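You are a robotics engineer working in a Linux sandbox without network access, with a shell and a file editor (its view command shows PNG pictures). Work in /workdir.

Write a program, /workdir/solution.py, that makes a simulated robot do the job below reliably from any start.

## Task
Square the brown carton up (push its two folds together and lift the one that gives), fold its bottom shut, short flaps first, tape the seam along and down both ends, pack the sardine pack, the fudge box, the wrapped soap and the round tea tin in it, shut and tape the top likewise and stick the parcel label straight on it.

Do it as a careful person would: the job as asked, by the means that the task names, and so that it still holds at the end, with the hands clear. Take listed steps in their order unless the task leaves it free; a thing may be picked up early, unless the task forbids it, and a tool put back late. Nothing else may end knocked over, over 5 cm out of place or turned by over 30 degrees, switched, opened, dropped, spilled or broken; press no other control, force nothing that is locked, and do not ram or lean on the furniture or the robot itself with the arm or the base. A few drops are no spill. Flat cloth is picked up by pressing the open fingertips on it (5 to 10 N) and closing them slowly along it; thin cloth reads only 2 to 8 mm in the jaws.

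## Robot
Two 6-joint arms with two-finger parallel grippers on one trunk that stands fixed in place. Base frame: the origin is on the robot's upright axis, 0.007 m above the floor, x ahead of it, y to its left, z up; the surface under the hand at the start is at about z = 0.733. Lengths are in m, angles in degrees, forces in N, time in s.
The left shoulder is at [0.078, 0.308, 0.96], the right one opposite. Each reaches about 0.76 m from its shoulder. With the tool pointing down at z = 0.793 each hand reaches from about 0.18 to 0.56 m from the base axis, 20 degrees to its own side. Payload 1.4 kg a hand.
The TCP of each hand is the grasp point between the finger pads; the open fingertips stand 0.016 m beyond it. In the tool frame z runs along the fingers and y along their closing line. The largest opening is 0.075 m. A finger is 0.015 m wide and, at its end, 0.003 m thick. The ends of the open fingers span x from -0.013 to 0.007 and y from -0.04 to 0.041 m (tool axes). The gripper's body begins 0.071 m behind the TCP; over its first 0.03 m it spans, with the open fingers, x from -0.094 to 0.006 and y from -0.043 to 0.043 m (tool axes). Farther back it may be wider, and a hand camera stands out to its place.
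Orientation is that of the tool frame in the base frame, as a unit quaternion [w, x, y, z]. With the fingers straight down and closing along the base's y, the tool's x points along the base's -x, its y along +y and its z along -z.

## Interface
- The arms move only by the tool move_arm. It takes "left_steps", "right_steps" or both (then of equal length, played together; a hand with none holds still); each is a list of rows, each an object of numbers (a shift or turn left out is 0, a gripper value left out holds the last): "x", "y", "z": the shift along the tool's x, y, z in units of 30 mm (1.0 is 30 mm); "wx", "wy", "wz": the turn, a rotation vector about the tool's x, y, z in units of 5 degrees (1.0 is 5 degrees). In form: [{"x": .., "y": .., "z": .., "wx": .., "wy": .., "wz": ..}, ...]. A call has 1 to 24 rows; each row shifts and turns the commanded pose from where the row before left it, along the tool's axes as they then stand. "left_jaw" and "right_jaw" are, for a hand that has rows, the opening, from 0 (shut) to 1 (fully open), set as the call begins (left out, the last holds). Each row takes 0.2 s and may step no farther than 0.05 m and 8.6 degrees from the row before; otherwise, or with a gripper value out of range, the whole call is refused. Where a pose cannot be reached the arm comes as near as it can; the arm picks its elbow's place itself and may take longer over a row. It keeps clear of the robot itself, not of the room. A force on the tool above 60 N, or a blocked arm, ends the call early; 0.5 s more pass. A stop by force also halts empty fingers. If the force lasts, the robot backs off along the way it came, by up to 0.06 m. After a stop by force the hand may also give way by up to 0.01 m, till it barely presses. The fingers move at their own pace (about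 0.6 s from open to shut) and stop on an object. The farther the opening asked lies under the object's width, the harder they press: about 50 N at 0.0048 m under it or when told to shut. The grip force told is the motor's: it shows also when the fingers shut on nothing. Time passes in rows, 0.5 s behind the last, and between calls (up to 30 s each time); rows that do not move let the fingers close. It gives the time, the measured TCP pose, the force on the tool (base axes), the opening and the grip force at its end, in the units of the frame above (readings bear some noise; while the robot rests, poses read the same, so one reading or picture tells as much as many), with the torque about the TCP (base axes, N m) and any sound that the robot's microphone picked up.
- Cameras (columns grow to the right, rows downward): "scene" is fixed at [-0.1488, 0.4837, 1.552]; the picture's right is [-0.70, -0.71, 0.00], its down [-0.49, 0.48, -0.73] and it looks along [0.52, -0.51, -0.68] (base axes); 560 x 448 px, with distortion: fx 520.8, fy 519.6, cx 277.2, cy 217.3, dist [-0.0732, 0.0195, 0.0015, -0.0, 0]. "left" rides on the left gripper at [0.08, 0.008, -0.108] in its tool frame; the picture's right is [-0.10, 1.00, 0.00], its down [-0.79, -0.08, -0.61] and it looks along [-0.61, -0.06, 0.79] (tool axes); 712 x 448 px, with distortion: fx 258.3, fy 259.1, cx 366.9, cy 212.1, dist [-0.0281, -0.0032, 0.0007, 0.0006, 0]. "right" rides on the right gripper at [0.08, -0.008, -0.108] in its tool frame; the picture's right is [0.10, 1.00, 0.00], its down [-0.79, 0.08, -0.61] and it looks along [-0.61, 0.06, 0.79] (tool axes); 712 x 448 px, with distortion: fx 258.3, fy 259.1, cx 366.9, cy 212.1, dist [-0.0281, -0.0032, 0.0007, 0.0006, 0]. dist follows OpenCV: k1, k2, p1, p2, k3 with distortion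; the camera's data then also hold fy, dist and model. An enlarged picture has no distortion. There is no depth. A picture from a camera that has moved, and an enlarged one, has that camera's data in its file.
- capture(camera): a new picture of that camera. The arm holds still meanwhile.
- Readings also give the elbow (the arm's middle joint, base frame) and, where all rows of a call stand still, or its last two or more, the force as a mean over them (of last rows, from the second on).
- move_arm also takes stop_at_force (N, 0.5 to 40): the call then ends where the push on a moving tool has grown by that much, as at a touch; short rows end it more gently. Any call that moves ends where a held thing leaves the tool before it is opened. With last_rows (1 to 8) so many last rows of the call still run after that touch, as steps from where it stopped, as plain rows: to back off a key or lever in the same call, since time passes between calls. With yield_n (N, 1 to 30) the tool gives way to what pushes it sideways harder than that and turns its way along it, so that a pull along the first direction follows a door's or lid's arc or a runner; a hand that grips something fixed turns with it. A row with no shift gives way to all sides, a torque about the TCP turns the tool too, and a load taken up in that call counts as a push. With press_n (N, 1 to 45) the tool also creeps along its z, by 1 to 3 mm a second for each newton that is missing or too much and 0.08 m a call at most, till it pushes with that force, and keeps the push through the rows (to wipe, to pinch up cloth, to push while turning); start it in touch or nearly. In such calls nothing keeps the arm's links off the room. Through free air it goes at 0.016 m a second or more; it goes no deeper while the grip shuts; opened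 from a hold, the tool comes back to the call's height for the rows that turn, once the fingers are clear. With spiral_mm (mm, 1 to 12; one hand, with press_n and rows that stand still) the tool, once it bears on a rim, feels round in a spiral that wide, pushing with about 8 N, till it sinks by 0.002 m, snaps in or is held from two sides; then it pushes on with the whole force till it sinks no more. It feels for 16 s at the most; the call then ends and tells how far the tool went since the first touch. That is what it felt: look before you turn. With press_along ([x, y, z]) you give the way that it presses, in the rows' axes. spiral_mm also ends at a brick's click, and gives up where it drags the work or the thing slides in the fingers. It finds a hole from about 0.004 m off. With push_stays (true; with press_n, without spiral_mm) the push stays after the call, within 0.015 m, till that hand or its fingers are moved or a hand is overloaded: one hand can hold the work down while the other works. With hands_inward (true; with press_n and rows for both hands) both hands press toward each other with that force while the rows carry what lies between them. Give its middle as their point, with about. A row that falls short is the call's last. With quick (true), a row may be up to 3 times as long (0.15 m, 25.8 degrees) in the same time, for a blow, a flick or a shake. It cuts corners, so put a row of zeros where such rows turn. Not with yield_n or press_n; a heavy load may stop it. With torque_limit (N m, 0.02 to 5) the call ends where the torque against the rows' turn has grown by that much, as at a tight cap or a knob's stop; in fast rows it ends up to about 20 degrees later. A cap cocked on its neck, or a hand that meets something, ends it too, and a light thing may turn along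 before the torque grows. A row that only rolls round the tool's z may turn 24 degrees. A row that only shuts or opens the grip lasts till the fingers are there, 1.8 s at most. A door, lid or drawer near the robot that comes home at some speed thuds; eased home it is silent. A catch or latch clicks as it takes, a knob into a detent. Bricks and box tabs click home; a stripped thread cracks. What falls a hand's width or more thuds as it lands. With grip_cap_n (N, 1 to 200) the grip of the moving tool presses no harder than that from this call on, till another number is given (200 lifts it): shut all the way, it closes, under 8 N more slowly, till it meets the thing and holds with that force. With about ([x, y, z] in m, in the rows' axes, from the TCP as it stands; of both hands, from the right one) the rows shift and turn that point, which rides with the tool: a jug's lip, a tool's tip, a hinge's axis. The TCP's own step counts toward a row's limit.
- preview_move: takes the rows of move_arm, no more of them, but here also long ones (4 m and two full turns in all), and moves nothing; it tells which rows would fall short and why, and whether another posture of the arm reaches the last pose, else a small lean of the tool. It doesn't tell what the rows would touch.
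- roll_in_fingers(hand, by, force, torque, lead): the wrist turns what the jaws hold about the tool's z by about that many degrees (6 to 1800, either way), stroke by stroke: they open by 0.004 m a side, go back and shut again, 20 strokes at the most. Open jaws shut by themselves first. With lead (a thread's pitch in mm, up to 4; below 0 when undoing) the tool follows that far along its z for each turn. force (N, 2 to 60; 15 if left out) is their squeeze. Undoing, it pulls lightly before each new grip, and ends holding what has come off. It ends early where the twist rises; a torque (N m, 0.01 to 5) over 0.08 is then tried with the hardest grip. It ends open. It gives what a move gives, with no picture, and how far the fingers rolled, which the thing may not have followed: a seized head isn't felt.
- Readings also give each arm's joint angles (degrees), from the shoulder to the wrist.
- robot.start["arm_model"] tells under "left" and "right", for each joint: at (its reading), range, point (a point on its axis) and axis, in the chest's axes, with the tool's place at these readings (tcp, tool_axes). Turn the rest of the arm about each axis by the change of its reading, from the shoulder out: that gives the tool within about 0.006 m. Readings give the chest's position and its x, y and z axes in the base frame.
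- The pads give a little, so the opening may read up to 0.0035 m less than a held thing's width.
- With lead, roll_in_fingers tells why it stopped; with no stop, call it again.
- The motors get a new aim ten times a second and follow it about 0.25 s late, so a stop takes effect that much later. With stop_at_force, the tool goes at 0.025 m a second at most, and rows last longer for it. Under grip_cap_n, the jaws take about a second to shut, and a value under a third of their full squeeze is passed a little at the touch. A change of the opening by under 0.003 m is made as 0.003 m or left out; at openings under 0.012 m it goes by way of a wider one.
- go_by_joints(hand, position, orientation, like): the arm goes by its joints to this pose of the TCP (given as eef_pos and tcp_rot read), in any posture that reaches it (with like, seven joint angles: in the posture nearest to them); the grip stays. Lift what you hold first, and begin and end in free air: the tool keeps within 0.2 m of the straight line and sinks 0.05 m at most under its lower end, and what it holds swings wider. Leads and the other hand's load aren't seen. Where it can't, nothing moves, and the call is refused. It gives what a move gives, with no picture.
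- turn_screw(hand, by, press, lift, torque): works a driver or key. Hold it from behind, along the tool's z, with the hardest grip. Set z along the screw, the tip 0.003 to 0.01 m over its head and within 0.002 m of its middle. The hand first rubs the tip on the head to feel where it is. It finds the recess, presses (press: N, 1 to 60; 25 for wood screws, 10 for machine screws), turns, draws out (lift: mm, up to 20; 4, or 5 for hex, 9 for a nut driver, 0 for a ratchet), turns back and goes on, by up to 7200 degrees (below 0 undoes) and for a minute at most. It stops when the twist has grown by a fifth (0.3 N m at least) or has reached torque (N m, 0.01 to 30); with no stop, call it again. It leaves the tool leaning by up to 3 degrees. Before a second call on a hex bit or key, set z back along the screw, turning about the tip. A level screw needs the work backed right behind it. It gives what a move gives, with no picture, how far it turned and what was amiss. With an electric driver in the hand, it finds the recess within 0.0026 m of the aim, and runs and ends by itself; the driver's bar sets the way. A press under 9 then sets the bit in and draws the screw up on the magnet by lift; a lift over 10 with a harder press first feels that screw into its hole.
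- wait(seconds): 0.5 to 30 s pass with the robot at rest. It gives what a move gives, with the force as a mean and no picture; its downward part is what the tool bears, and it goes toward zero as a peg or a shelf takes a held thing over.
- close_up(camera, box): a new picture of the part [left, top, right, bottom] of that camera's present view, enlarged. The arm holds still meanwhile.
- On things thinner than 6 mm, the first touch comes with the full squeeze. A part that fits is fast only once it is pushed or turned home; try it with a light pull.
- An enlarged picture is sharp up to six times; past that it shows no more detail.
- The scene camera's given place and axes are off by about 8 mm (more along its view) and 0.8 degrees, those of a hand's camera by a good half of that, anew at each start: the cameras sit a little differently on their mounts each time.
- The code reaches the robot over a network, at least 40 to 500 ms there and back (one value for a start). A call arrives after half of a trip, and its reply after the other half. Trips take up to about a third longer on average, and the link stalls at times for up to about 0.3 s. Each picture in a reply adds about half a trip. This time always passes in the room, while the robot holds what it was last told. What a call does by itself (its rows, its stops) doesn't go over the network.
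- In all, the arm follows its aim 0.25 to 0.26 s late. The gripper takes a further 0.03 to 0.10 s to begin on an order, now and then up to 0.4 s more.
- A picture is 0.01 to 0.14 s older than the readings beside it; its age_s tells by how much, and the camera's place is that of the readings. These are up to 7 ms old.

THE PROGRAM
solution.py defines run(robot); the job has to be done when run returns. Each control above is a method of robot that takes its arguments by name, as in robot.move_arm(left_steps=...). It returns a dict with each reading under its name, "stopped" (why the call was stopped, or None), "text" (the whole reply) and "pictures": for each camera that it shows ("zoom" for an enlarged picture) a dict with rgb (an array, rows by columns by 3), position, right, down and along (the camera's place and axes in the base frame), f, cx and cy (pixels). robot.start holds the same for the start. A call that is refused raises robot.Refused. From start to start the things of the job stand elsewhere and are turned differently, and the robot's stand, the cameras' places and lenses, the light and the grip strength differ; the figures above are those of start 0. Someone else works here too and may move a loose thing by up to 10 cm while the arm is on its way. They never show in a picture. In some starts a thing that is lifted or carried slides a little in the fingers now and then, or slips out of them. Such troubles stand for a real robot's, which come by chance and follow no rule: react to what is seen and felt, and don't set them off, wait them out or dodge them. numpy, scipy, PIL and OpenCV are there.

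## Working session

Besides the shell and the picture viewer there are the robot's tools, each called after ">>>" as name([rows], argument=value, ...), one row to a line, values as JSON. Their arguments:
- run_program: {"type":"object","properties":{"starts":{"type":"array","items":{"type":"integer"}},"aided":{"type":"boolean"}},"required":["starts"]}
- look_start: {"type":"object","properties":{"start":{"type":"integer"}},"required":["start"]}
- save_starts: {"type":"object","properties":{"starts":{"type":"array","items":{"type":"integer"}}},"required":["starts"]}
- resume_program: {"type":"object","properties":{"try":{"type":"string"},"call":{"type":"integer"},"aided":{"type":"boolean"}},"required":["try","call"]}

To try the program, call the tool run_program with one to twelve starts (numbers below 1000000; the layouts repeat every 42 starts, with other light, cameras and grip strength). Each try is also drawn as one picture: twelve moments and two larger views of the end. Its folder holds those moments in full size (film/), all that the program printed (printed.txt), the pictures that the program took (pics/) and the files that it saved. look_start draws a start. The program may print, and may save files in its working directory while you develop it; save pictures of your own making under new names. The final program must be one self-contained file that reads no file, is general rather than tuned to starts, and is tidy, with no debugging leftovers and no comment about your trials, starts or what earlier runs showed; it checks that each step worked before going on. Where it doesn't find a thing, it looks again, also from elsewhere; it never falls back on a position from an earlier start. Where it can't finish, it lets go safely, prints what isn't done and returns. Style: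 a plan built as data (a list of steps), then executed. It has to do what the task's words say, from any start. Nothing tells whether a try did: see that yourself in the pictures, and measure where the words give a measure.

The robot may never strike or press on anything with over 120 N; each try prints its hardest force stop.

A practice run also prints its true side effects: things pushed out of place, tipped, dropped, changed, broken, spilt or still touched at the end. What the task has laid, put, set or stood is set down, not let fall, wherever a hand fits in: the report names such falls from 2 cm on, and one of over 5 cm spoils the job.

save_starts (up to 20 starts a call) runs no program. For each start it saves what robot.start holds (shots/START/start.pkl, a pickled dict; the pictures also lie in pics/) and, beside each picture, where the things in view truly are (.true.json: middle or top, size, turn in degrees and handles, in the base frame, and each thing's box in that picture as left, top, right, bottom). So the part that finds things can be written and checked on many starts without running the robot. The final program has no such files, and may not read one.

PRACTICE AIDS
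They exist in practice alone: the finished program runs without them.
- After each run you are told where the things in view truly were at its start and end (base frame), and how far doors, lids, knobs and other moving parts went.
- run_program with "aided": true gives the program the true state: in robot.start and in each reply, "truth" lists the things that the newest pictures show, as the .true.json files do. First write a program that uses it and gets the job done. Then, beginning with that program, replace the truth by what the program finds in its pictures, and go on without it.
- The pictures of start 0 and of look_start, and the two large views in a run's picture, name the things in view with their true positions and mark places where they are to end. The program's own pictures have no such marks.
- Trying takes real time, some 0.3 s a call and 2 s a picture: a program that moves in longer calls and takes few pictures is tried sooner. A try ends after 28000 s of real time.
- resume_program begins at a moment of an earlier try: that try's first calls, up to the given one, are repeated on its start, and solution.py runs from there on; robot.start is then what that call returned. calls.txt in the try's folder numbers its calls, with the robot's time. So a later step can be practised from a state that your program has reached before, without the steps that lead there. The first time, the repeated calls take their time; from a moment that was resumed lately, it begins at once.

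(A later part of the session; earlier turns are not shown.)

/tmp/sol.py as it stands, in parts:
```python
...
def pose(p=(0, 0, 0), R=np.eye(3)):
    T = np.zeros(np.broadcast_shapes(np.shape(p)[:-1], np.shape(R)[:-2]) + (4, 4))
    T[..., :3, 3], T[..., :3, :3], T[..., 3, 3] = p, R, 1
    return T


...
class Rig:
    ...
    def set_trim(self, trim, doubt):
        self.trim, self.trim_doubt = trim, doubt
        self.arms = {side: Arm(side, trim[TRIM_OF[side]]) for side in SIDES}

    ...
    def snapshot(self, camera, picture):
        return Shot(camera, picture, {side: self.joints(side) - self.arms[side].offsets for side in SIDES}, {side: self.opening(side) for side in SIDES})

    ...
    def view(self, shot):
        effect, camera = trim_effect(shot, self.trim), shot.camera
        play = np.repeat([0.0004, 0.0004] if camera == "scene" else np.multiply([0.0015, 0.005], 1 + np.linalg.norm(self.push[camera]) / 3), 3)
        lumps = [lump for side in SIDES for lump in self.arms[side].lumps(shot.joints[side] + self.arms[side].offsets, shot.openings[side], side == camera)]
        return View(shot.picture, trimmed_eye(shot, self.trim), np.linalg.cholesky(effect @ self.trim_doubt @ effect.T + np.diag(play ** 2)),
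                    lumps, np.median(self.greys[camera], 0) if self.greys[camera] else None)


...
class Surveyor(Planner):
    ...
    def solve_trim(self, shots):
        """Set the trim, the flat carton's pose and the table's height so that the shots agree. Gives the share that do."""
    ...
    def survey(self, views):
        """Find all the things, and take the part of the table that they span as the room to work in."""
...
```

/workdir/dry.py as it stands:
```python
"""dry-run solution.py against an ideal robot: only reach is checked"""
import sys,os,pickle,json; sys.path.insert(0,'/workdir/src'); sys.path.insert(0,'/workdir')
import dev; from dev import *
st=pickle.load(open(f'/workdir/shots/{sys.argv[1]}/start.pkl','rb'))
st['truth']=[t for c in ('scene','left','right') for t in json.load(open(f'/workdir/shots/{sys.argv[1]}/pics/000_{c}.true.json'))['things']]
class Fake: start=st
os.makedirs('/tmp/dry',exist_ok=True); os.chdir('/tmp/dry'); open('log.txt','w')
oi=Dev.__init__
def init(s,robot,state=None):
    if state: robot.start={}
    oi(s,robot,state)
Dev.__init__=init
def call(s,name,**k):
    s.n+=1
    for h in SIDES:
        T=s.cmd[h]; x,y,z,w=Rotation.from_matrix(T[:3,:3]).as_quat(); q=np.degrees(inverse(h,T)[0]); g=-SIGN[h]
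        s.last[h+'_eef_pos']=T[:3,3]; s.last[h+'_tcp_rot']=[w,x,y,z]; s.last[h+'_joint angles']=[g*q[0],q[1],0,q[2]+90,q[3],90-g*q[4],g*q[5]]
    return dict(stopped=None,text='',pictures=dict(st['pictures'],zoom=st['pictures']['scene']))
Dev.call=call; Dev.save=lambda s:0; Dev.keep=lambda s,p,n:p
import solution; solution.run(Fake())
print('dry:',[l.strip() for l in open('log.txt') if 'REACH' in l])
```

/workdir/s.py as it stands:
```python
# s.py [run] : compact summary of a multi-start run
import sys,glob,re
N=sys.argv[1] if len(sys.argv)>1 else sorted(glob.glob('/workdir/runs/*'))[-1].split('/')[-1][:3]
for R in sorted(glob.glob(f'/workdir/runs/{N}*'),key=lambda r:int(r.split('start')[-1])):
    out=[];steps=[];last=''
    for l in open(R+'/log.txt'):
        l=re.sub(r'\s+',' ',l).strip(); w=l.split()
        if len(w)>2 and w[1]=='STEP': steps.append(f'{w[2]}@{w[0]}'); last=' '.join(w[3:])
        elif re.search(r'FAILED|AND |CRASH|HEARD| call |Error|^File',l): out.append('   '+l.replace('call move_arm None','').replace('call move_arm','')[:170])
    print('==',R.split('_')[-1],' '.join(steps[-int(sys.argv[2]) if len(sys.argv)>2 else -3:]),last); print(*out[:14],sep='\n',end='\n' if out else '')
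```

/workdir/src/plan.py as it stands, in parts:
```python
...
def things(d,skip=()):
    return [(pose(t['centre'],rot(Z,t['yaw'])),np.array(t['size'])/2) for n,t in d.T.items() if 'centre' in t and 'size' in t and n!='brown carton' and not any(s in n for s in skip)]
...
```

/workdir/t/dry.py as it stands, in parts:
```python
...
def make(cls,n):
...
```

```bash
cd /workdir; python3 s.py 095 2; ls runs/095_start18; cat runs/095_start18/printed.txt | tail; tail -5 runs/095_start18/log.txt; tail -3 runs/095_start18/calls.txt
```

```text
== start1 24@1560 25@1636 press_label | sim 3252 wall 3786 cpu 171
   1112 FAILED tape the tape gun's roller left its way (tape:168 lay_tape:131 roll:124)
   1281 FAILED tape the tape gun's roller left its way (tape:168 lay_tape:131 roll:124)
== start3 8@953 8@1018 set_for_taping | sim 1688 wall 2085 cpu 201
   567 FAILED fold_long the long flaps sprang back too far (fold_long:235)
   671 FAILED set_for_taping the carton is not where it was put (set_for_taping:107 set_handy:76 shift:69)
   799 FAILED tape the tape gun's roller left its way (tape:168 lay_tape:131 roll:124)
   933 FAILED tape the tape gun's roller left its way (tape:159 lay_tape:131 roll:124)
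   998 FAILED tape the tape gun's roller left its way (tape:159 lay_tape:136 roll:124)
   1134 FAILED tape the tape gun's roller left its way (tape:168 lay_tape:131 roll:124)
== start4 24@1360 25@1435 press_label | sim 2192 wall 2412 cpu 175
   1034 FAILED set_for_taping the carton is not where it was put (set_for_taping:107 set_handy:76 shift:69)
   1079 FAILED set_for_taping the carton is not where it was put (set_for_taping:107 set_handy:76 shift:69)
   1138  stopped in row 6 (right hand): the held thing left the tool; the commanded pose is now the measured one ()
   1138 FAILED tape stopped in row 6 (right hand): the held thing left the tool; the commanded pose is now the measured one (tape:145 take_gun:53 take:121 move:180 play:158)
== start10 8@687 8@751 set_for_taping | sim 1049 wall 1231 cpu 137
   128  stopped in row 6 (left hand): the held thing left the tool; the commanded pose is now the measured one ()
   128 FAILED lay_handy stopped in row 6 (left hand): the held thing left the tool; the commanded pose is now the measured one (lay_handy:176 make_room:180 shift_aside:170 t
   193 FAILED open_up a fingertip met something above the table (open_up:350 break_open:209 seat_tips:190 feel_table:99)
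   270  stopped in row 3 (right hand): the held thing left the tool; the commanded pose is now the measured one ()
   524 FAILED fold_long the long flaps sprang back too far (fold_long:235)
   588 FAILED fold_long the long flaps sprang back too far (fold_long:235)
   639 FAILED set_for_taping the left hand was held up (set_for_taping:107 set_handy:76 shift:66 clamp_through:41 creep:185 move:180 play:167)
   731  stopped in row 5 (right hand): the held thing left the tool; the commanded pose is now the measured one ()
   731 FAILED tape stopped in row 5 (right hand): the held thing left the tool; the commanded pose is now the measured one (tape:149 come_to:182 go:172 play:158)
   883 FAILED tape the tape did not stick all along (tape:174)
== start11 20@1530 20@1684 set_for_taping | sim 2557 wall 3262 cpu 200
   545 FAILED tape the tape gun's roller left its way (tape:168 lay_tape:131 roll:124)
   604 FAILED tape the tape gun's roller left its way (tape:159 lay_tape:131 roll:124)
   972 FAILED pack the fudge box did not get down to its place (pack:92 put:143)
   1297  (the right forearm leant on something, up to 5 N)
   1298  (the right forearm leant on something, up to 7 N)
   1299  (the right forearm leant on something, up to 8 N)
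   1300  (the right forearm leant on something, up to 8 N)
   1508  (right hand out of reach, approached as far as the arm can: row 3 (row 3: the arm would meet the other arm; short by 0.004 m and 1.0 degrees))
   1509 FAILED tape a pose was out of reach (tape:168 lay_tape:131 roll:119 creep:185 move:180 play:163)
   1623 FAILED tape the tape gun's roller left its way (tape:168 lay_tape:131 roll:124)
   1789 FAILED tape the tape gun's roller left its way (tape:168 lay_tape:131 roll:124)
   1858 FAILED set_for_taping the carton is not where it was put (set_for_taping:107 set_handy:76 shift:69)
== start13 8@937 8@1179 set_for_taping | sim 1997 wall 2457 cpu 147
   147  stopped in row 1 (right hand): the held thing left the tool; the commanded pose is now the measured one ()
   238 FAILED square the carton did not stay square (square:401)
   641 FAILED tape the right hand was held up (tape:168 lay_tape:131 roll:119 creep:185 move:180 play:167)
   852 FAILED tape the tape gun's roller left its way (tape:168 lay_tape:131 roll:124)
   1093 FAILED tape the tape gun's roller left its way (tape:168 lay_tape:131 roll:124)
   1334 FAILED tape the tape gun's roller left its way (tape:168 lay_tape:131 roll:124)
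== start14 24@1405 25@1480 press_label | sim 2540 wall 2882 cpu 165
   428  stopped in row 6 (right hand): the held thing left the tool; the commanded pose is now the measured one ()
   428 FAILED tape stopped in row 6 (right hand): the held thing left the tool; the commanded pose is now the measured one (tape:149 come_to:182 go:172 play:158)
   1145  stopped in row 7 (right hand): the held thing left the tool; the commanded pose is now the measured one ()
   1145 FAILED tape stopped in row 7 (right hand): the held thing left the tool; the commanded pose is now the measured one (tape:145 take_gun:53 take:121 move:180 play:158)
== start15 3@241 3@276 open_up | sim 440 wall 620 cpu 64
   181  (left hand out of reach, approached as far as the arm can: row 1 (row 1: the arm would meet the other arm; short by 0.018 m and 2.0 degrees))
   183 FAILED square a pose was out of reach (square:393 pinch:286 come_to:183 creep:185 move:180 play:163)
   190  (left hand out of reach, approached as far as the arm can: row 1 (row 1: the arm would meet the other arm; short by 0.025 m and 1.0 degrees))
   191 AND a pose was out of reach
   216  (left hand out of reach, approached as far as the arm can: row 1 (row 1: the arm would meet the other arm; short by 0.011 m and 1.0 degrees))
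   218 FAILED square a pose was out of reach (square:393 pinch:286 come_to:183 creep:185 move:180 play:163)
   225  (left hand out of reach, approached as far as the arm can: row 1 (row 1: the arm would meet the other arm; short by 0.02 m and 2.0 degrees))
   226 AND a pose was out of reach
   251  (left hand out of reach, approached as far as the arm can: row 1 (row 1: the arm would meet the other arm; short by 0.016 m and 2.0 degrees))
   253 FAILED square a pose was out of reach (square:393 pinch:286 come_to:183 creep:185 move:180 play:163)
   260  (left hand out of reach, approached as far as the arm can: row 1 (row 1: the arm would meet the other arm; short by 0.02 m and 2.0 degrees))
   261 AND a pose was out of reach
   286  (left hand out of reach, approached as far as the arm can: row 1 (row 1: the arm would meet the other arm; short by 0.022 m and 2.0 degrees))
   288 FAILED square a pose was out of reach (square:393 pinch:286 come_to:183 creep:185 move:180 play:163)
== start16 24@1388 25@1464 press_label | sim 2183 wall 2639 cpu 133
   164  stopped in row 1 (right hand): the held thing left the tool; the commanded pose is now the measured one ()
== start17 12@673 13@718 pack | sim 1294 wall 1542 cpu 88
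   741  stopped in row 7 (right hand): the held thing left the tool; the commanded pose is now the measured one ()
   741 FAILED pack stopped in row 7 (right hand): the held thing left the tool; the commanded pose is now the measured one (pack:83 take:121 move:180 play:158)
   771  (left hand out of reach, approached as far as the arm can: row 22 (row 22: the arm would meet the robot's body; short by 0.004 m and 5.0 degrees))
   772 FAILED pack a pose was out of reach (pack:83 take:103 make_way:114 lookout:202 go:172 play:163)
   801  (left hand out of reach, approached as far as the arm can: row 22 (row 22: the arm would meet the robot's body; short by 0.003 m and 5.0 degrees))
   802 FAILED pack a pose was out of reach (pack:83 take:103 make_way:114 lookout:202 go:172 play:163)
   831  (left hand out of reach, approached as far as the arm can: row 22 (row 22: the arm would meet the robot's body; short by 0.003 m and 4.0 degrees))
   832 FAILED pack a pose was out of reach (pack:83 take:103 make_way:114 lookout:202 go:172 play:163)
== start18  
== start19 24@1620 25@1695 press_label | sim 2715 wall 3511 cpu 176
   1276 FAILED tape the tape did not stick all along (tape:174)
   1376 FAILED tape the tape gun's roller left its way (tape:168 lay_tape:136 roll:124)
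calls.txt
film
film.png
log.txt
o006_001_carton.jpg
o006_002_leaflet.jpg
o047_003_carton.jpg
o047_004_carton.jpg
o047_005_carton.jpg
o047_006_carton.jpg
o047_007_carton.jpg
o047_008_carton.jpg
o047_009_carton.jpg
o047_010_carton.jpg
o047_011_carton.jpg
o047_012_carton.jpg
o047_013_carton.jpg
o047_014_carton.jpg
o047_015_carton.jpg
o047_016_carton.jpg
o047_017_carton.jpg
o047_018_carton.jpg
o047_019_carton.jpg
o047_020_carton.jpg
o047_021_carton.jpg
o047_022_carton.jpg
o047_023_carton.jpg
o047_024_carton.jpg
o047_025_feeder.jpg
pics
printed.txt
read.txt
shot004.pkl
shot005.pkl
shot006.pkl
shot007.pkl
shot009.pkl
shot011.pkl
shot013.pkl
shot015.pkl
shot017.pkl
shot020.pkl
shot022.pkl
shot024.pkl
shot028.pkl
shot030.pkl
shot032.pkl
shot034.pkl
shot037.pkl
shot039.pkl
shot041.pkl
shot043.pkl
shot046.pkl
shot047.pkl
solution.py
0 begin 13:23:23 
6   seen carton 0.83/0.83 402 [338 -177 102] yaw 118 roll 90 pitch 0 c 2 top [-0 0 0 0] bot [0 0 0 0] ERR [-0 3 4] -0 [-0 -0 0 0 0 0 0 0 0]
6   seen leaflet 0.68/0.86 93 [666 -189 7] 12
47 trim [1 0 -0 -45 -12 30 -0 -3 6 4 0 2 -1 2 1 2 -12 0 -5 7 1 17 -1 24 -2 1 9 -6 5 4 1 -2 -1 -3 -12 -3 -3 2 3 -3 -8 11] table 750 chi [1 3 0 0 2 6 3 4 12 1 10 8 2 3 0 1 3 1 4 4 0 1] 22
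47   seen feeder 0.66/0.66 813 [487 65 74] 2 ERR [2 -4 0] -0.2 []
45 97.2 s move_arm
46 97.6 s close_up
47 98.2 s capture
```

```bash
cd /workdir; cat t/dry.py; cat p/survey.py; ls -la --time-style=full-iso runs/095_start18 | tail -32 | head -12; ls -la --time-style=full-iso runs/095_start18/{film.png,log.txt,printed.txt}
```

```text
from common import *
from survey import *
import copy
LAY=pickle.load(open('/workdir/t/lay.pkl','rb')); st=pickle.load(open('/workdir/shots/9/start.pkl','rb'))
def make(cls,n):
    class Fake:
        start=st; Refused=KeyError; t=0
        def move_arm(s,**k):
            s.t+=.7+.2*max([len(b) for a,b in k.items() if 'steps' in a]+[0]); r=dict(j.reply,stopped=None,text='',time=s.t)
            for h in SIDES:
                T=AS_READ[h].forward(j.aim[h]); r[h+'_eef_pos']=T[:3,3]; r[h+'_tcp_rot']=np.roll(Rotation.from_matrix(T[:3,:3]).as_quat(),1)
                if h+'_jaw' in k: r[h+'_grip_width']=max(k[h+'_jaw']*.075,getattr(j,'fake_width',.003))
            return r
        wait=move_arm
    class Dry(cls):
        def shoot(s,*a,**k): pass
        look=shoot
        def watch(s,*g,**k):
            if g: s.things['carton']=g[0]
            return s.carton
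        def close_look(s,side,name): j.fake_width=2*GOODS[name][1][1] if name in GOODS else .022; return True
        def review(s): pass
        def check_held(s,side): pass
        def pinch(s,*a): j.fake_width=.003; cls.pinch(s,*a)
    j=Dry(Fake()); j.table,j.things=copy.deepcopy(LAY[n]); j.home=dict(j.things)
    feet=corners([s for s in j.solids() if s.colour]); j.free=cv2.convexHull(feet[feet[:,2]<j.table+.02,:2].astype(np.float32))[:,0].astype(float)
    j.step_back(); return j
def from_ck(cls,path):
    j=make(cls,3)
    with open('/workdir/runs/'+path,'rb') as f: pickle.load(f); d=pickle.load(f)[0]
    j.__dict__.update(d); return j
def replay(cls,run,n,count=3):
    """A job in the state of the last checkpoint before call n, with the readings and the last pictures of call n; its real watch() is j.real_watch."""
    import harness,os,types
    ck=[f for f in sorted(glob.glob(f'/workdir/runs/{run}/ck*.pkl')) if int(f[-8:-4])<=n][-1]
    j=from_ck(cls,ck[14:]); shots=[]
    for k in range(n-count+1,n+1):
        d=pickle.load(open(f'/workdir/runs/{run}/shot{k:03d}.pkl','rb')); r=j.reply=d['last']; p=d['pic']
        cam=min(SIDES,key=lambda s:np.linalg.norm(np.array(r[s+'_eef_pos'])-p['position'])); cam=cam if np.linalg.norm(np.array(r[cam+'_eef_pos'])-p['position'])<.2 else 'scene'
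        shots.append(j.snapshot(cam,p))
    j.restart(*SIDES); harness.H.T=d['T']; harness.H.job=j; j.true=harness.true_carton()
    j.look=lambda *a,**k:[j.view(s) for s in shots]; j.real_watch=types.MethodType(cls.watch,j); return j
from planner import *

# ---------------------------------------------------------------- finding the things

BENCH = (0.12, 0.92, -0.95, 0.6)
SEEN = 0.3


class Surveyor(Planner):
    """Finds the things, and uses the flat carton to true up the arms and the cameras."""

    def __init__(self, robot):
        super().__init__(robot)
        self.home, self.free = {}, None

    def blockers(self, *but):
        """All that may hide something from a camera, besides the arms."""
        held = [moved(self.hand(side), shape(load.name, load.thing)) for side, load in self.load.items() if load.name not in (None, *but)]
        return sum(held, TRUNK[:1] + self.solids(*but))

    def look(self, cameras=CAMERAS, around=None):
        return [self.view(self.shoot(camera, around)) for camera in cameras]

    def calibration_poses(self, side, middle, count):
        """Postures that see the flat carton and between them tell most about the arm's trim."""
        poses = viewpoints(side, middle, (0.3, 0.38, 0.46), (40, 52, 64, 78))
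        Q, margin = self.arms[side].inverse(poses)
        Q = Q[(margin > 10) & (np.abs(Q[:, 4]) < 1.2) & (poses[:, 2, 3] > self.table + 0.16) & (poses[:, 0, 3] > 0.15)]
        Q = Q[self.cramp(side, Q, Stage(None, OPEN, self.solids(), other=self.joints(OTHER[side])), 0.05).max(-1) == 0]
        Q = Q[::len(Q) // 150 + 1]
        effects = np.array([trim_effect(Shot(side, None, {side: q}, None), self.trim) / np.repeat([0.002, 0.006], 3)[:, None] for q in Q])
        known, chosen = np.diag(TRIM_SPREAD ** -2), []
        for _ in range(count if len(Q) else 0):
            options = known + np.swapaxes(effects, 1, 2) @ effects
            n = np.argmax(np.linalg.slogdet(options)[1])
            known, effects[n] = options[n], 0
            chosen.append(Q[n])
        return chosen

    def solve_trim(self, shots):
        """Set the trim, the flat carton's pose and the table's height so that the shots agree. Gives the share that do."""
        carton, first_table = self.things["carton"], self.table
        for spans in ((45, 20, 12, 6, 4), (12, 6, 4)):
            solids, measures = shape("carton", carton), []
            for shot in shots:
                view = self.view(shot)
                view.doubt = np.linalg.cholesky(view.doubt @ view.doubt.T + np.diag(np.repeat([0.008, 0.02], 3) ** 2))
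                result = fit([view], lambda _: solids, [0], [1], self.blockers("carton"), spans=spans)
                peek("fit", "carton", [view], result.eyes, solids, result.match) if len(spans) == 3 else None  #D
                if result.match > 0.55 and result.count > 50:
                    firmness = result.grasp[0] + np.linalg.inv(view.doubt @ view.doubt.T)
                    measures.append((shot, inv(carton.pose) @ result.eyes[0], np.linalg.inv(firmness) + np.diag(np.repeat([0.001, 0.003], 3) ** 2)))
            if len(measures) < len(shots) / 2:
                return 0.0
            scales = [np.linalg.inv(np.linalg.cholesky(doubt)) for _, _, doubt in measures]

            def placed(v):
                return pose(carton.pose[:3, 3] + v[-4:-1], rot(Z, v[-1]) @ carton.pose[:3, :3])

            def misses(v):
                rows = np.array([S @ offset(trimmed_eye(shot, v), placed(v) @ eye) for S, (shot, eye, _) in zip(scales, measures)])
                return np.r_[v[:-4] / TRIM_SPREAD, (rows / (1 + (rows ** 2).sum(1, keepdims=True) / 12) ** 0.35).ravel()]

            solution = least_squares(misses, np.r_[self.trim, np.zeros(4)], x_scale=np.r_[TRIM_SPREAD, 0.01, 0.01, 0.01, 1], ftol=1e-3)
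            self.set_trim(solution.x[:-4], np.linalg.inv(solution.jac[:, :-4].T @ solution.jac[:, :-4]))
            self.table += solution.x[-2]
            self.things["carton"] = carton = carton._replace(pose=placed(solution.x))
        self.things["leaflet"] = Thing(pose((self.table - first_table) * Z) @ self.things["leaflet"].pose)
        log("trim", mm(self.trim), "table", mm(self.table), "chi", (solution.fun[len(TRIM_SPREAD):].reshape(-1, 6) ** 2).sum(1).round(), len(shots))  #D
        return ((solution.fun[len(TRIM_SPREAD):].reshape(-1, 6) ** 2).sum(1) < 12).sum() / len(shots)

    def overview(self, attempt):
        """Raise both hands, look over the bench, and give the three shots."""
        target = np.array([0.45, (-0.2, -0.35, -0.05)[attempt % 3], self.table])
        for side in SIDES:
            self.lookout(side, target, 0.55, 0.25 - 0.1 * (attempt % 2))
        shots = [self.shoot(camera) for camera in CAMERAS]
        for shot in shots:
            self.greys[shot.camera].append(View(shot.picture, pose(), None).grey)
        return shots

    def calibrate(self, attempt):
        self.set_trim(0 * TRIM_SPREAD, np.diag(TRIM_SPREAD ** 2))
        self.things, self.aim = {}, {side: self.joints(side) for side in SIDES}
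        shots = self.overview(attempt)
        views = [self.view(shot) for shot in shots]
        seen = search("carton", views, stances("carton", self.table), BENCH, self.blockers(), lift=0.008)
        peek("seen", self, "carton", views, seen)  #D
        level, B = stances("carton", self.table)[0], seen.thing.pose
        carton = level._replace(pose=pose(B[:3, 3], rot(Z, heading(B[:3, 0])) @ level.pose[:3, :3]))
        around = corners(shape("carton", carton))
        stand = search_leaflet(views, around[:, 2].min(), around.mean(0), self.blockers())
        peek("seen", self, "leaflet", views, stand)  #D
        if min(seen.score, stand.score) < SEEN:
            raise Failed("the flat carton or its leaflet is not in sight")
        self.table, self.things = around[:, 2].min(), {"carton": carton, "leaflet": stand.thing}
        shots.append(self.shoot("scene", around))
        for side in SIDES:
            rest = self.arms[side].forward(self.aim[side])
            left = self.calibration_poses(side, around.mean(0), 8)
            while left:
                q = left.pop(int(np.argmin(np.linalg.norm(left - self.aim[side], axis=1))))
                self.go(side, self.arms[side].forward(q))
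                shots.append(self.shoot(side))
                self.greys[side].append(View(shots[-1].picture, pose(), None).grey)
            self.go(side, rest)
        shots += [self.shoot("scene", around), self.shoot("left")]
        if self.solve_trim(shots) < 0.75:
            raise Failed("the pictures of the flat carton disagree")
        self.aim = {side: self.aim[side] + self.arms[side].offsets for side in SIDES}
        self.survey([self.view(shot) for shot in shots[:3] + shots[3::2]])

    def survey(self, views):
        """Find all the things, and take the part of the table that they span as the room to work in."""
        self.things["leaflet"] = refit("leaflet", views, self.things["leaflet"], self.blockers("leaflet")).thing
        for name in ("feeder", "tape gun", *GOODS):
            seen = search(name, views[:3] + views[4:-1], stances(name, self.table), BENCH, self.blockers(name))
            seen = refit(name, views, seen.thing, self.blockers(name), spans=(12, 6, 4))
            peek("seen", self, name, views, seen)  #D
            self.things[name] = seen.thing if seen.score > SEEN else self.hunt(name)
            for view in views:
                view.shares.clear()
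        self.home = dict(self.things)
        feet = corners([solid for solid in self.solids() if solid.colour])
        self.free = cv2.convexHull(feet[feet[:, 2] < self.table + 0.02, :2].astype(np.float32))[:, 0].astype(float)

    def hunt(self, name):
        """Look for a thing all over the bench, from one place after another."""
        for y in (0.1, -0.6, -0.25, 0.35):
            side = SIDES[y < 0]
            self.lookout(side, np.array([0.42, y, self.table]), 0.4, -1)
            views = self.look((side, "scene"))
            seen = search(name, views, stances(name, self.table), BENCH, self.blockers(name))
            peek("seen", self, name, views, seen)  #D
            if seen.score > SEEN:
                return seen.thing
        raise Failed(f"the {name} is nowhere in sight")
-rw-r--r--   1 agent agent   56033 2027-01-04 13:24:50.457081872 +0000 o047_020_carton.jpg
-rw-r--r--   1 agent agent   57623 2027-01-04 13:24:50.705806200 +0000 o047_021_carton.jpg
-rw-r--r--   1 agent agent   56330 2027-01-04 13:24:51.022037486 +0000 o047_022_carton.jpg
-rw-r--r--   1 agent agent   50746 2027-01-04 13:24:51.327848175 +0000 o047_023_carton.jpg
-rw-r--r--   1 agent agent   58817 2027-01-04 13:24:51.649293915 +0000 o047_024_carton.jpg
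-rw-r--r--   1 agent agent  153838 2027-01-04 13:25:02.727594808 +0000 o047_025_feeder.jpg
drwxr-xr-x   2 agent agent    4096 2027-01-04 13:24:34.751248168 +0000 pics
-rw-r--r--   1 agent agent       0 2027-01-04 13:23:23.405442318 +0000 printed.txt
-rw-r--r--   1 agent agent    3070 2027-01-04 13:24:32.785081127 +0000 read.txt
-rw-r--r--   1 agent agent  966080 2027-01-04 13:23:29.845640724 +0000 shot004.pkl
-rw-r--r--   1 agent agent  966080 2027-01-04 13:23:30.799870437 +0000 shot005.pkl
-rw-r--r--   1 agent agent  761792 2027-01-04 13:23:31.494947514 +0000 shot006.pkl
-rw-r--r-- 1 agent agent 1376128 1970-01-01 00:00:00.000000000 +0000 runs/095_start18/film.png
-rw-r--r-- 1 agent agent     456 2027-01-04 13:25:02.727594808 +0000 runs/095_start18/log.txt
-rw-r--r-- 1 agent agent       0 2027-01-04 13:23:23.405442318 +0000 runs/095_start18/printed.txt
```

```bash
cd /workdir; cat /sys/fs/cgroup/memory.events /sys/fs/cgroup/memory.max /sys/fs/cgroup/memory.peak 2>&1; dmesg 2>&1 | tail -5; free -m; nproc; head -1 runs/095_start*/log.txt | grep begin; cat p/sight.py
```

```text
cat: /sys/fs/cgroup/memory.events: No such file or directory
cat: /sys/fs/cgroup/memory.max: No such file or directory
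cat: /sys/fs/cgroup/memory.peak: No such file or directory
bash: line 1017: dmesg: command not found
               total        used        free      shared  buff/cache   available
Mem:            3984         417        2872          13         970        3567
Swap:              0           0           0
2
0 begin 13:23:03 
0 begin 13:23:45 
0 begin 13:23:03 
0 begin 13:23:46 
0 begin 13:23:24 
0 begin 13:23:03 
0 begin 13:23:45 
0 begin 13:23:03 
0 begin 13:23:23 
0 begin 13:23:24 
0 begin 13:23:44 
0 begin 13:23:24 
from arms import *

# ---------------------------------------------------------------- seeing

# Hue, its tolerance, and the least and the greatest saturation, in log colour ratios against the picture's grey.
COLOURS = {"card": (54, 27, 0.17, 0.68), "tape": (52, 22, 0.55, 1.5), "yellow": (81, 13, 0.65, 3.0),
           "orange": (61, 15, 0.55, 2.0), "blue": (-136, 22, 0.3, 2.0), "purple": (-57, 20, 0.18, 2.0),
           "pink": (-13, 24, 0.2, 0.9), "green": (138, 20, 0.25, 2.0)}


def prism(sides):
    """Face normals, the ends of the edges and the faces beside them, for a prism round the unit cylinder."""
    ring = rot(Z, np.arange(sides) * 360 / sides)
    tips = ring @ [1, math.tan(math.pi / sides), 0]
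    edges = [((tips[i] - Z, tips[i] + Z), (i, (i + 1) % sides)) for i in range(sides)]
    edges += [((tips[i - 1] + s * Z, tips[i] + s * Z), (i, sides + (s < 0))) for i in range(sides) for s in (1, -1)]
    return np.vstack([ring @ X, Z, -Z]), np.array([e[0] for e in edges]), np.array([e[1] for e in edges])


PRISMS = {sides: prism(sides) for sides in (4, 24)}


def cast(eye, rays, solids):
    """For each ray: how many of its lengths off it meets a solid, and that face's normal."""
    depth, normal = np.full(len(rays), 1e3), np.zeros((len(rays), 3))
    for solid in solids:
        faces = PRISMS[solid.sides][0] / solid.half @ solid.pose[:3, :3].T
        slope = rays @ faces.T + 1e-9
        t = (1 - faces @ (eye - solid.pose[:3, 3])) / slope
        entry = np.where(slope < 0, t, -1)
        first = entry.max(1)
        hit = (first > 0) & (first < np.where(slope > 0, t, 1e3).min(1)) & (first < depth)
        depth[hit], normal[hit] = first[hit], unit(faces)[entry[hit].argmax(1)]
    return depth, normal


class View:
    """A picture without distortion, its camera's pose, and the nudges by which that pose may be off."""

    def __init__(self, picture, eye, doubt, lumps=(), grey=None):
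        self.eye, self.doubt, self.shares = eye, doubt, {}
        self.focal = np.array([picture["f"], picture.get("fy", picture["f"])])
        self.middle = np.array([picture["cx"], picture["cy"]])
        self.rgb = np.ascontiguousarray(picture["rgb"])
        self.clear = np.pad(np.ones(np.array(self.rgb.shape[:2]) - 6, np.float32), 3)
        if picture.get("dist") is not None:
            lens = np.vstack([np.c_[np.diag(self.focal), self.middle], Z])
            self.rgb, self.clear = (cv2.undistort(a, lens, np.array(picture["dist"], float)) for a in (self.rgb, self.clear))
        logs = np.log(cv2.GaussianBlur(self.rgb.astype(np.float32), (0, 0), 0.8) + 6)
        self.tones = logs @ np.float32([[1, 0, 1 / 3], [-1, 1, 1 / 3], [0, -1, 1 / 3]])
        self.grey = self.find_grey() if grey is None else grey
        self.tones -= np.float32([*self.grey, np.median(self.tones[::4, ::4, 2])])
        self.slopes = [cv2.Sobel(self.tones, -1, *way, scale=1 / 8) for way in ((1, 0), (0, 1))]
        ring = (rot(Z, np.arange(0, 360, 30)) @ X)
        for centres, radii in lumps:
            ahead = apply(inv(eye), centres)[:, 2] > radii + 0.005
            if ahead.any():
                across = axes(centres[ahead] - eye[:3, 3], eye[:3, 0] + 0.01 * eye[:3, 1])
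                rim = centres[ahead, None] + radii[ahead, None, None] * (ring @ np.swapaxes(across, 1, 2))
                cv2.fillConvexPoly(self.clear, cv2.convexHull(self.project(rim.reshape(-1, 3)).astype(np.int32)), 0)

    def find_grey(self):
        tones = self.tones[::4, ::4].reshape(-1, 3)
        tints, grey = tones[tones[:, 2] > 3.2, :2], np.array([0.03, 0.08])
        for width in (0.12, 0.1, 0.08, 0.07, 0.06, 0.06):
            weight = np.exp(-((tints - grey) ** 2).sum(1) / (2 * width ** 2)) + 1e-12
            grey = weight @ tints / weight.sum()
        return grey

    def share(self, colour):
        """How well each pixel goes with a colour, from 0 to 1."""
        if colour not in self.shares:
            a, b, light = cv2.split(self.tones)
            depth = np.hypot(a, b) + 1e-3
            if colour == "white":
                share = np.clip((light - 0.15) / 0.25, 0, 1) * np.exp(-(depth / 0.2) ** 4)
            elif colour == "dark":
                share = np.clip((-0.25 - light) / 0.3, 0, 1) * np.exp(-(depth / 0.4) ** 4)
            else:
                hue, width, least, most = COLOURS[colour]
                off = wrap(np.degrees(np.arctan2(b, a)) - hue) / width
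                share = np.exp(-off ** 4 - 0.7 * (least / depth) ** 4 - 0.7 * (depth / most) ** 8)
            self.shares[colour] = share.astype(np.float32)
        return self.shares[colour]

    def project(self, points, eye=None):
        local = apply(inv(self.eye if eye is None else eye), points)
        return local[..., :2] / np.maximum(local[..., 2:], 0.01) * self.focal + self.middle

    def rays(self, pixels, eye=None):
        flat = (pixels - self.middle) / self.focal
        return np.c_[flat, np.ones(len(flat))] @ (self.eye if eye is None else eye)[:3, :3].T


def sample(image, pixels):
    """The image's values at a table of pixel places; 0 outside it."""
    return cv2.remap(image, np.clip(pixels, -9, 9999).astype(np.float32), None, cv2.INTER_LINEAR)


def outline(view, eye, solids, blockers, spacing):
    """Points on the solids' edges in sight: place, solid, outward way in the picture, and whether the rest lies behind."""
    found = []
    for n, solid in enumerate(solids):
        normals, ends, beside = PRISMS[solid.sides]
        facing = (normals @ (apply(inv(solid.pose), eye[:3, 3]) / solid.half) > 1)[beside].sum(1)
        sharp = (facing == 2) & (min(solid.half) > 0.004) & ((solid.sides == 4) | (beside[:, 1] >= solid.sides))
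        pick = np.flatnonzero((facing == 1) | sharp)
        a, b = np.swapaxes(apply(solid.pose, ends[pick] * solid.half), 0, 1)
        counts = np.maximum(np.linalg.norm(b - a, axis=1) / spacing + 0.3, solid.sides > 4).astype(int)
        if solid.colour and counts.any():
            edge = np.repeat(np.arange(len(pick)), counts)
            along = np.concatenate([(np.arange(c) + 0.5) / max(c, 1) for c in counts])[:, None]
            found.append(np.c_[a[edge] + along * (b - a)[edge], unit(b - a)[edge], np.full(len(edge), n), sharp[pick][edge]])
    found = np.concatenate(found + [np.zeros((0, 8))])
    points, owner, inner = found[:, :3], found[:, 6].astype(int), found[:, 7] > 0
    pixels = view.project(points, eye)
    way = unit(view.project(points + 1e-3 * found[:, 3:6], eye) - pixels)[:, ::-1] * [1, -1]
    middles = np.array([s.pose[:3, 3] for s in solids])[owner]
    way *= np.sign((way * (pixels - view.project(0.99 * points + 0.01 * middles, eye))).sum(1))[:, None]
    rays = points - eye[:3, 3]
    seen = (apply(inv(eye), points)[:, 2] > 0.05) & (cast(eye[:3, 3], unit(rays), solids + blockers)[0] > np.linalg.norm(rays, axis=1) - 0.0015)
    if len(points):
        seen &= sample(view.clear, pixels[:, None] + np.array([[-4], [0], [4]]) * way[:, None]).min(1) > 0.9
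    points, owner, inner, pixels, way = (a[seen] for a in (points, owner, inner, pixels, way))
    step = way * np.maximum(1.5, view.focal[0] * 0.003 / np.linalg.norm(points - eye[:3, 3], axis=1))[:, None]
    beyond = view.rays(pixels + step, eye)
    depth, normal = cast(eye[:3, 3], beyond, [s for s in solids if s.colour])
    alike = (normal * cast(eye[:3, 3], view.rays(pixels - step, eye), solids)[1]).sum(1) > 0.93
    flush = alike & (np.abs(((eye[:3, 3] + depth[:, None] * beyond - points) * normal).sum(1)) < 0.002)
    return points[~flush], owner[~flush], way[~flush], (inner | (depth < 10))[~flush]


def edges_near(view, pixels, way, inner, colours, span):
    """The four likeliest edges across each point: how many pixels off they lie, and how likely they are."""
    steps = np.arange(-span - 4, span + 5)
    line = pixels[:, None] + steps[:, None] * way[:, None]
    side = (way[:, ::-1] * [1, -1])[:, None]
    gx, gy = (sum(sample(g, line + k * side) for k in (-2.5, 0, 2.5)) / 3 for g in view.slopes)
    across = np.linalg.norm(gx * way[:, None, :1] + gy * way[:, None, 1:], axis=2)
    along = np.linalg.norm(gx * side[..., :1] + gy * side[..., 1:], axis=2)
    share = np.zeros_like(across)
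    for colour in set(colours):
        share[colours == colour] = sample(view.share(colour), line[colours == colour])
    inside, outside = np.maximum(share[:, :-8], share[:, 2:-6]), np.minimum(share[:, 8:], share[:, 6:-2])
    before, at, after = across[:, 3:-5], across[:, 4:-4], across[:, 5:-3]
    crisp = np.maximum(at - 1.5 * along[:, 4:-4] - 0.004, 0)
    weight = crisp / (crisp + 0.012) * ((at > before) & (at >= after)) * sample(view.clear, line[:, 4:-4])
    weight *= np.where(inner[:, None], 0.7 * np.maximum(inside, outside) * (0.5 + 0.5 * np.minimum(inside, outside)),
                       (0.1 + 0.9 * inside) * (1 - 0.6 * outside))
    place = steps[4:-4] + np.clip(0.5 * (after - before) / np.maximum(2 * at - before - after, 1e-6), -0.5, 0.5)
    best = np.argsort(-weight * (1 - 0.3 * np.abs(steps[4:-4]) / span), axis=1)[:, :4]
    return np.take_along_axis(place, best, 1), np.take_along_axis(weight, best, 1)


Fit = namedtuple("Fit", "values spread match count eyes grasp proof")


def fit(views, build, guess, spread, blockers=(), spacing=0.012, spans=(30, 12, 6, 4)):
    """Set the values of a model, build(values) -> solids, so that its edges lie on those in the views.

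    Gives the values, their spread, the share of the edge points that were found, their number,
    the cameras' poses as corrected, for each camera how firmly its picture fixes that pose,
    and for each solid by how much its edges that were found outweigh those that were not."""
    guess, spread, size = np.array(guess, float), np.array(spread, float), len(guess)
    z, chance = np.zeros(size + 6 * len(views)), np.random.default_rng(0)
    own = [slice(size + 6 * k, size + 6 * k + 6) for k in range(len(views))]
    for span in spans:
        values = guess + spread * z[:size]
        solids = build(values)
        shapes = np.array([[s.pose[:3] * [*s.half, 1] for s in model]
                           for model in [solids] + [build(values + 0.01 * step) for step in np.diag(spread)]])
        back = np.linalg.inv(shapes[0, :, :, :3])
        rows = []
        for view, part in zip(views, own):
            eye = view.eye @ nudge(view.doubt @ z[part])
            points, owner, way, inner = outline(view, eye, solids, list(blockers), spacing)
            if len(points):
                pixels, J = view.project(points, eye), np.zeros((len(points), len(z)))
                local = np.c_[np.einsum("nij,nj->ni", back[owner], points - shapes[0, owner, :, 3]), np.ones(len(points))]
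                J[:, :size] = 100 * ((view.project(np.einsum("pnij,nj->pni", shapes[1:, owner], local), eye) - pixels) * way).sum(2).T
                J[:, part] = np.transpose([100 * ((view.project(points, eye @ nudge(0.01 * v)) - pixels) * way).sum(1) for v in view.doubt.T])
                colours = np.array([s.colour or "" for s in solids])[owner]
                grain = np.hypot(0.7, 0.001 * view.focal[0] / apply(inv(eye), points)[:, 2])
                rows.append((J, *edges_near(view, pixels, way, inner, colours, int(span * max(1, np.median(grain)))), grain, inner, owner))
        if not rows:
            return Fit(guess, spread, 0.0, 0, [view.eye for view in views], [np.zeros((6, 6))] * len(views), np.zeros(len(solids)))
        J, place, weight, grain, inner, owner = (np.concatenate(column) for column in zip(*rows))
        J, place = J / grain[:, None], place / grain[:, None]
        tries = 1 if span < 10 else 16
        steps = chance.normal(size=(tries, len(z))) * np.minimum(1, 0.3 * span / (np.abs(J).max(0) + 1e-9))
        steps[:2] = 0
        widest = span * np.resize([0.4, 0.15], tries)[:, None]
        for level in np.linspace(1, 0, 4 + span // 3):
            width = 1.2 * np.maximum(widest / 1.2, 1) ** level
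            miss = place - (steps @ J.T)[..., None]
            belief = weight * np.exp(-0.5 * (miss / width[..., None]) ** 2)
            total = belief.sum(2) + 1e-9
            trust = 0.25 * total / (total + 0.15) / width ** 2
            H = (J.T * trust[:, None]) @ J + np.eye(len(z))
            pull = (trust * (belief * miss).sum(2) / total) @ J - z - steps
            steps = steps + np.linalg.solve(H, pull[..., None])[..., 0]
        hit = (weight * np.exp(-0.5 * ((place - (steps @ J.T)[..., None]) / 2) ** 2)).max(2)
        best = np.argmax(hit.sum(1) - ((z + steps) ** 2).sum(1))
        z = z + steps[best]
    grasp = [np.linalg.inv(v.doubt).T @ (H[best, p, p] - np.eye(6)) @ np.linalg.inv(v.doubt) for v, p in zip(views, own)]
    return Fit(guess + spread * z[:size], spread * np.sqrt(np.diag(np.linalg.inv(H[best]))[:size]),
               hit[best].sum() / (1 - 0.6 * inner).sum(), len(J), [v.eye @ nudge(v.doubt @ z[p]) for v, p in zip(views, own)], grasp,
               np.bincount(owner, hit[best] - 0.35 * (1 - 0.6 * inner), len(solids)))


def likely_places(views, solids, area, yaws, count):
    """The shifts and turns on the table that best cover the solids' colours; area is (x0, x1, y0, y1)."""
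    cell, chance = 0.01, np.random.default_rng(0)
    solids = [solid for solid in solids if solid.colour]
    sizes = np.array([np.prod(np.sort(solid.half)[1:]) ** 0.5 for solid in solids])
    probes = []
    for solid in (solids[n] for n in chance.choice(len(solids), 60, p=sizes / sizes.sum())):
        probes.append((apply(solid.pose, chance.uniform(-0.85, 0.85, 3) * solid.half), solid.colour, 1.0))
        ray = probes[-1][0] + np.outer(np.arange(0, 0.6, 0.004), rot(Z, chance.uniform(0, 360)) @ X)
        probes.append((ray[np.argmax(np.min([distance(ray, s) for s in solids], 0) > 0.025)], solid.colour, -0.7))
    rim = int(np.abs([p[:2] for p, _, _ in probes]).max() * 1.42 / cell) + 2
    xs, ys = (np.arange(low - rim * cell, high + rim * cell, cell) for low, high in (area[:2], area[2:]))
    layers, scores = {}, np.zeros((len(yaws), len(xs) - 2 * rim, len(ys) - 2 * rim), np.float32)
    for point, colour, weight in probes:
        key = colour, round(point[2] / 0.02) * 0.02
        if key not in layers:
            cells = np.stack(np.broadcast_arrays(xs[:, None], ys, key[1]), -1)
            seen = [(sample(v.clear, pixels), sample(v.share(colour), pixels)) for v in views for pixels in [v.project(cells)]]
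            layers[key] = sum(clear * share for clear, share in seen) / (0.5 + sum(clear for clear, _ in seen))
        for score, (i, j) in zip(scores, np.round((rot(Z, yaws) @ point)[:, :2] / cell).astype(int) + rim):
            score += weight * layers[key][i:i + score.shape[0], j:j + score.shape[1]]
    places = []
    for _ in range(count):
        k, i, j = np.unravel_index(scores.argmax(), scores.shape)
        places.append(pose([xs[i + rim], ys[j + rim], 0], rot(Z, yaws[k])))
        scores[np.abs(wrap(yaws - yaws[k])) < 25, max(0, i - 4):i + 5, max(0, j - 4):j + 5] = -99
    return places


def coverage(views, eyes, solids, blockers):
    """How well the solids' faces in sight show their colours, from 0 to 1."""
    total, count = 0.0, 1.0
    for solid in solids:
        points = apply(solid.pose, grid(*[(-0.6, 0, 0.6) if h > 0.004 else [0] for h in solid.half]) * solid.half)
        others = [s for s in solids if s is not solid] + list(blockers)
        for view, eye in zip(views, eyes) if solid.colour else ():
            pixels, rays = view.project(points, eye)[None], points - eye[:3, 3]
            seen = sample(view.clear, pixels)[0] * (cast(eye[:3, 3], rays, others)[0] >= cast(eye[:3, 3], rays, [solid])[0])
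            total, count = total + seen @ sample(view.share(solid.colour), pixels)[0], count + seen.sum()
    return total / count
```

```bash
cd /workdir/t; cat common.py; cat > s18.py <<'E'
from dry import *
from job import *
import resource,time,harness
def mem(t): print(t,resource.getrusage(0).ru_maxrss//1024,'MB',round(time.process_time(),1))
mem('imp')
R='/workdir/runs/095_start18'
D=[pickle.load(open(f,'rb')) for f in sorted(glob.glob(R+'/shot*.pkl'))]
j=make(Job,18); mem('made')
shots=[]
j.set_trim(0*TRIM_SPREAD,np.diag(TRIM_SPREAD**2))
for d in D:
    r=j.reply=d['last']; p=d['pic']
    cam=min(SIDES,key=lambda s:np.linalg.norm(np.array(r[s+'_eef_pos'])-p['position'])); cam=cam if np.linalg.norm(np.array(r[cam+'_eef_pos'])-p['position'])<.2 else 'scene'
    shots.append(j.snapshot(cam,p))
j.things={k:j.things[k] for k in('carton','leaflet')}
print(j.solve_trim(shots)); mem('trim')
views=[j.view(s) for s in shots[:3]+shots[3::2]]; mem('views')
j.survey(views); mem('survey')
print({k:v.pose[:3,3].round(3) for k,v in j.things.items()})
E
python3 s18.py
```

```text
import sys,glob,pickle,time,json; sys.path.insert(0,'/workdir/p')
from models import *
from PIL import Image
np.set_printoptions(precision=4, suppress=True, linewidth=190)
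def eye_of(p): return pose(p['position'],axes(p['along'],p['right']))
def draw(view,eye,solids,blockers=(),col=(0,255,0),img=None,spacing=0.006):
    img=view.rgb.copy() if img is None else img
    img[view.clear<0.5]=img[view.clear<0.5]*[1,1,0.6]+[0,0,70]
    P,o,w,inner=outline(view,eye,solids,list(blockers),spacing)
    for (u,v),i in zip(view.project(P,eye),inner): cv2.circle(img,(int(u*16),int(v*16)),12,(255,255,0) if i else col,-1,cv2.LINE_AA,4)
    return img
def sheet(imgs,cols,scale=1,out='/workdir/v/a.png'):
    imgs=[cv2.resize(i,None,fx=scale,fy=scale,interpolation=cv2.INTER_AREA if scale<1 else cv2.INTER_CUBIC) for i in imgs]
    h=max(i.shape[0] for i in imgs); w=max(i.shape[1] for i in imgs); S=np.zeros((h*(-(-len(imgs)//cols)),w*cols,3),np.uint8)
    for n,i in enumerate(imgs): S[n//cols*h:n//cols*h+i.shape[0],n%cols*w:n%cols*w+i.shape[1]]=i
    Image.fromarray(S).save(out)
def text(img,s): cv2.putText(img,s,(5,25),0,0.8,(255,255,255),2); return img
def lumps_of(last,cam): return [l for k in SIDES for l in arm_lumps(k,joints_from_reading(k,last[k+'_joint angles']),last[k+'_grip_width'],k==cam)]
def topview(things,extra=(),tag='',S=380):
    img=np.full((int(.9*S),int(1.4*S),3),245,np.uint8); px=lambda P:(np.c_[.48-P[:,1],.95-P[:,0]]*S).astype(np.int32)
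    for k in SIDES:
        for r in (.02,.5): cv2.circle(img,tuple(int(a) for a in px(SHOULDER[k][None])[0]),int(r*S),(190,190,190),1)
    cv2.line(img,(0,int(.79*S)),(999,int(.79*S)),(150,150,150),1)
    C={'card':(170,120,60),'yellow':(220,190,0),'purple':(120,40,150),'pink':(240,130,160),'green':(30,130,50),'orange':(240,130,0),'blue':(30,80,200),'white':(0,170,170),'dark':(0,0,0),None:(150,150,150)}
    for s in [s for n,t in things.items() for s in shape(n,t)]+list(extra):
        P=apply(s.pose,PRISMS[s.sides][1].reshape(-1,3)*s.half); cv2.polylines(img,[cv2.convexHull(px(P))],True,C.get(s.colour,s.colour),1,cv2.LINE_AA)
    cv2.putText(img,tag,(5,22),0,0.7,(0,0,0),2); return img
imp 98 MB 0.6
made 155 MB 0.8
trim [1 0 -0 -45 -12 30 -0 -3 6 4 0 2 -1 2 1 2 -12 0 -5 7 1 16 -1 24 -2 0 9 -6 5 4 1 -2 -1 -3 -12 -3 -3 1 2 -4 -8 11] table 749 chi [1 3 0 0 2 6 3 4 12 1 10 8 3 3 0 1 3 1 4 4 0 1] 22
1.0
trim 168 MB 7.5
views 301 MB 7.8
survey 368 MB 30.3
{'carton': array([ 0.338, -0.182,  0.838]), 'leaflet': array([ 0.672, -0.194,  0.746]), 'feeder': array([0.487, 0.064, 0.824]), 'tape gun': array([ 0.59 , -0.606,  0.778]), 'sardine pack': array([0.235, 0.266, 0.763]), 'fudge box': array([0.354, 0.157, 0.767]), 'wrapped soap': array([ 0.229, -0.003,  0.765]), 'tea tin': array([0.314, 0.018, 0.77 ])}
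```

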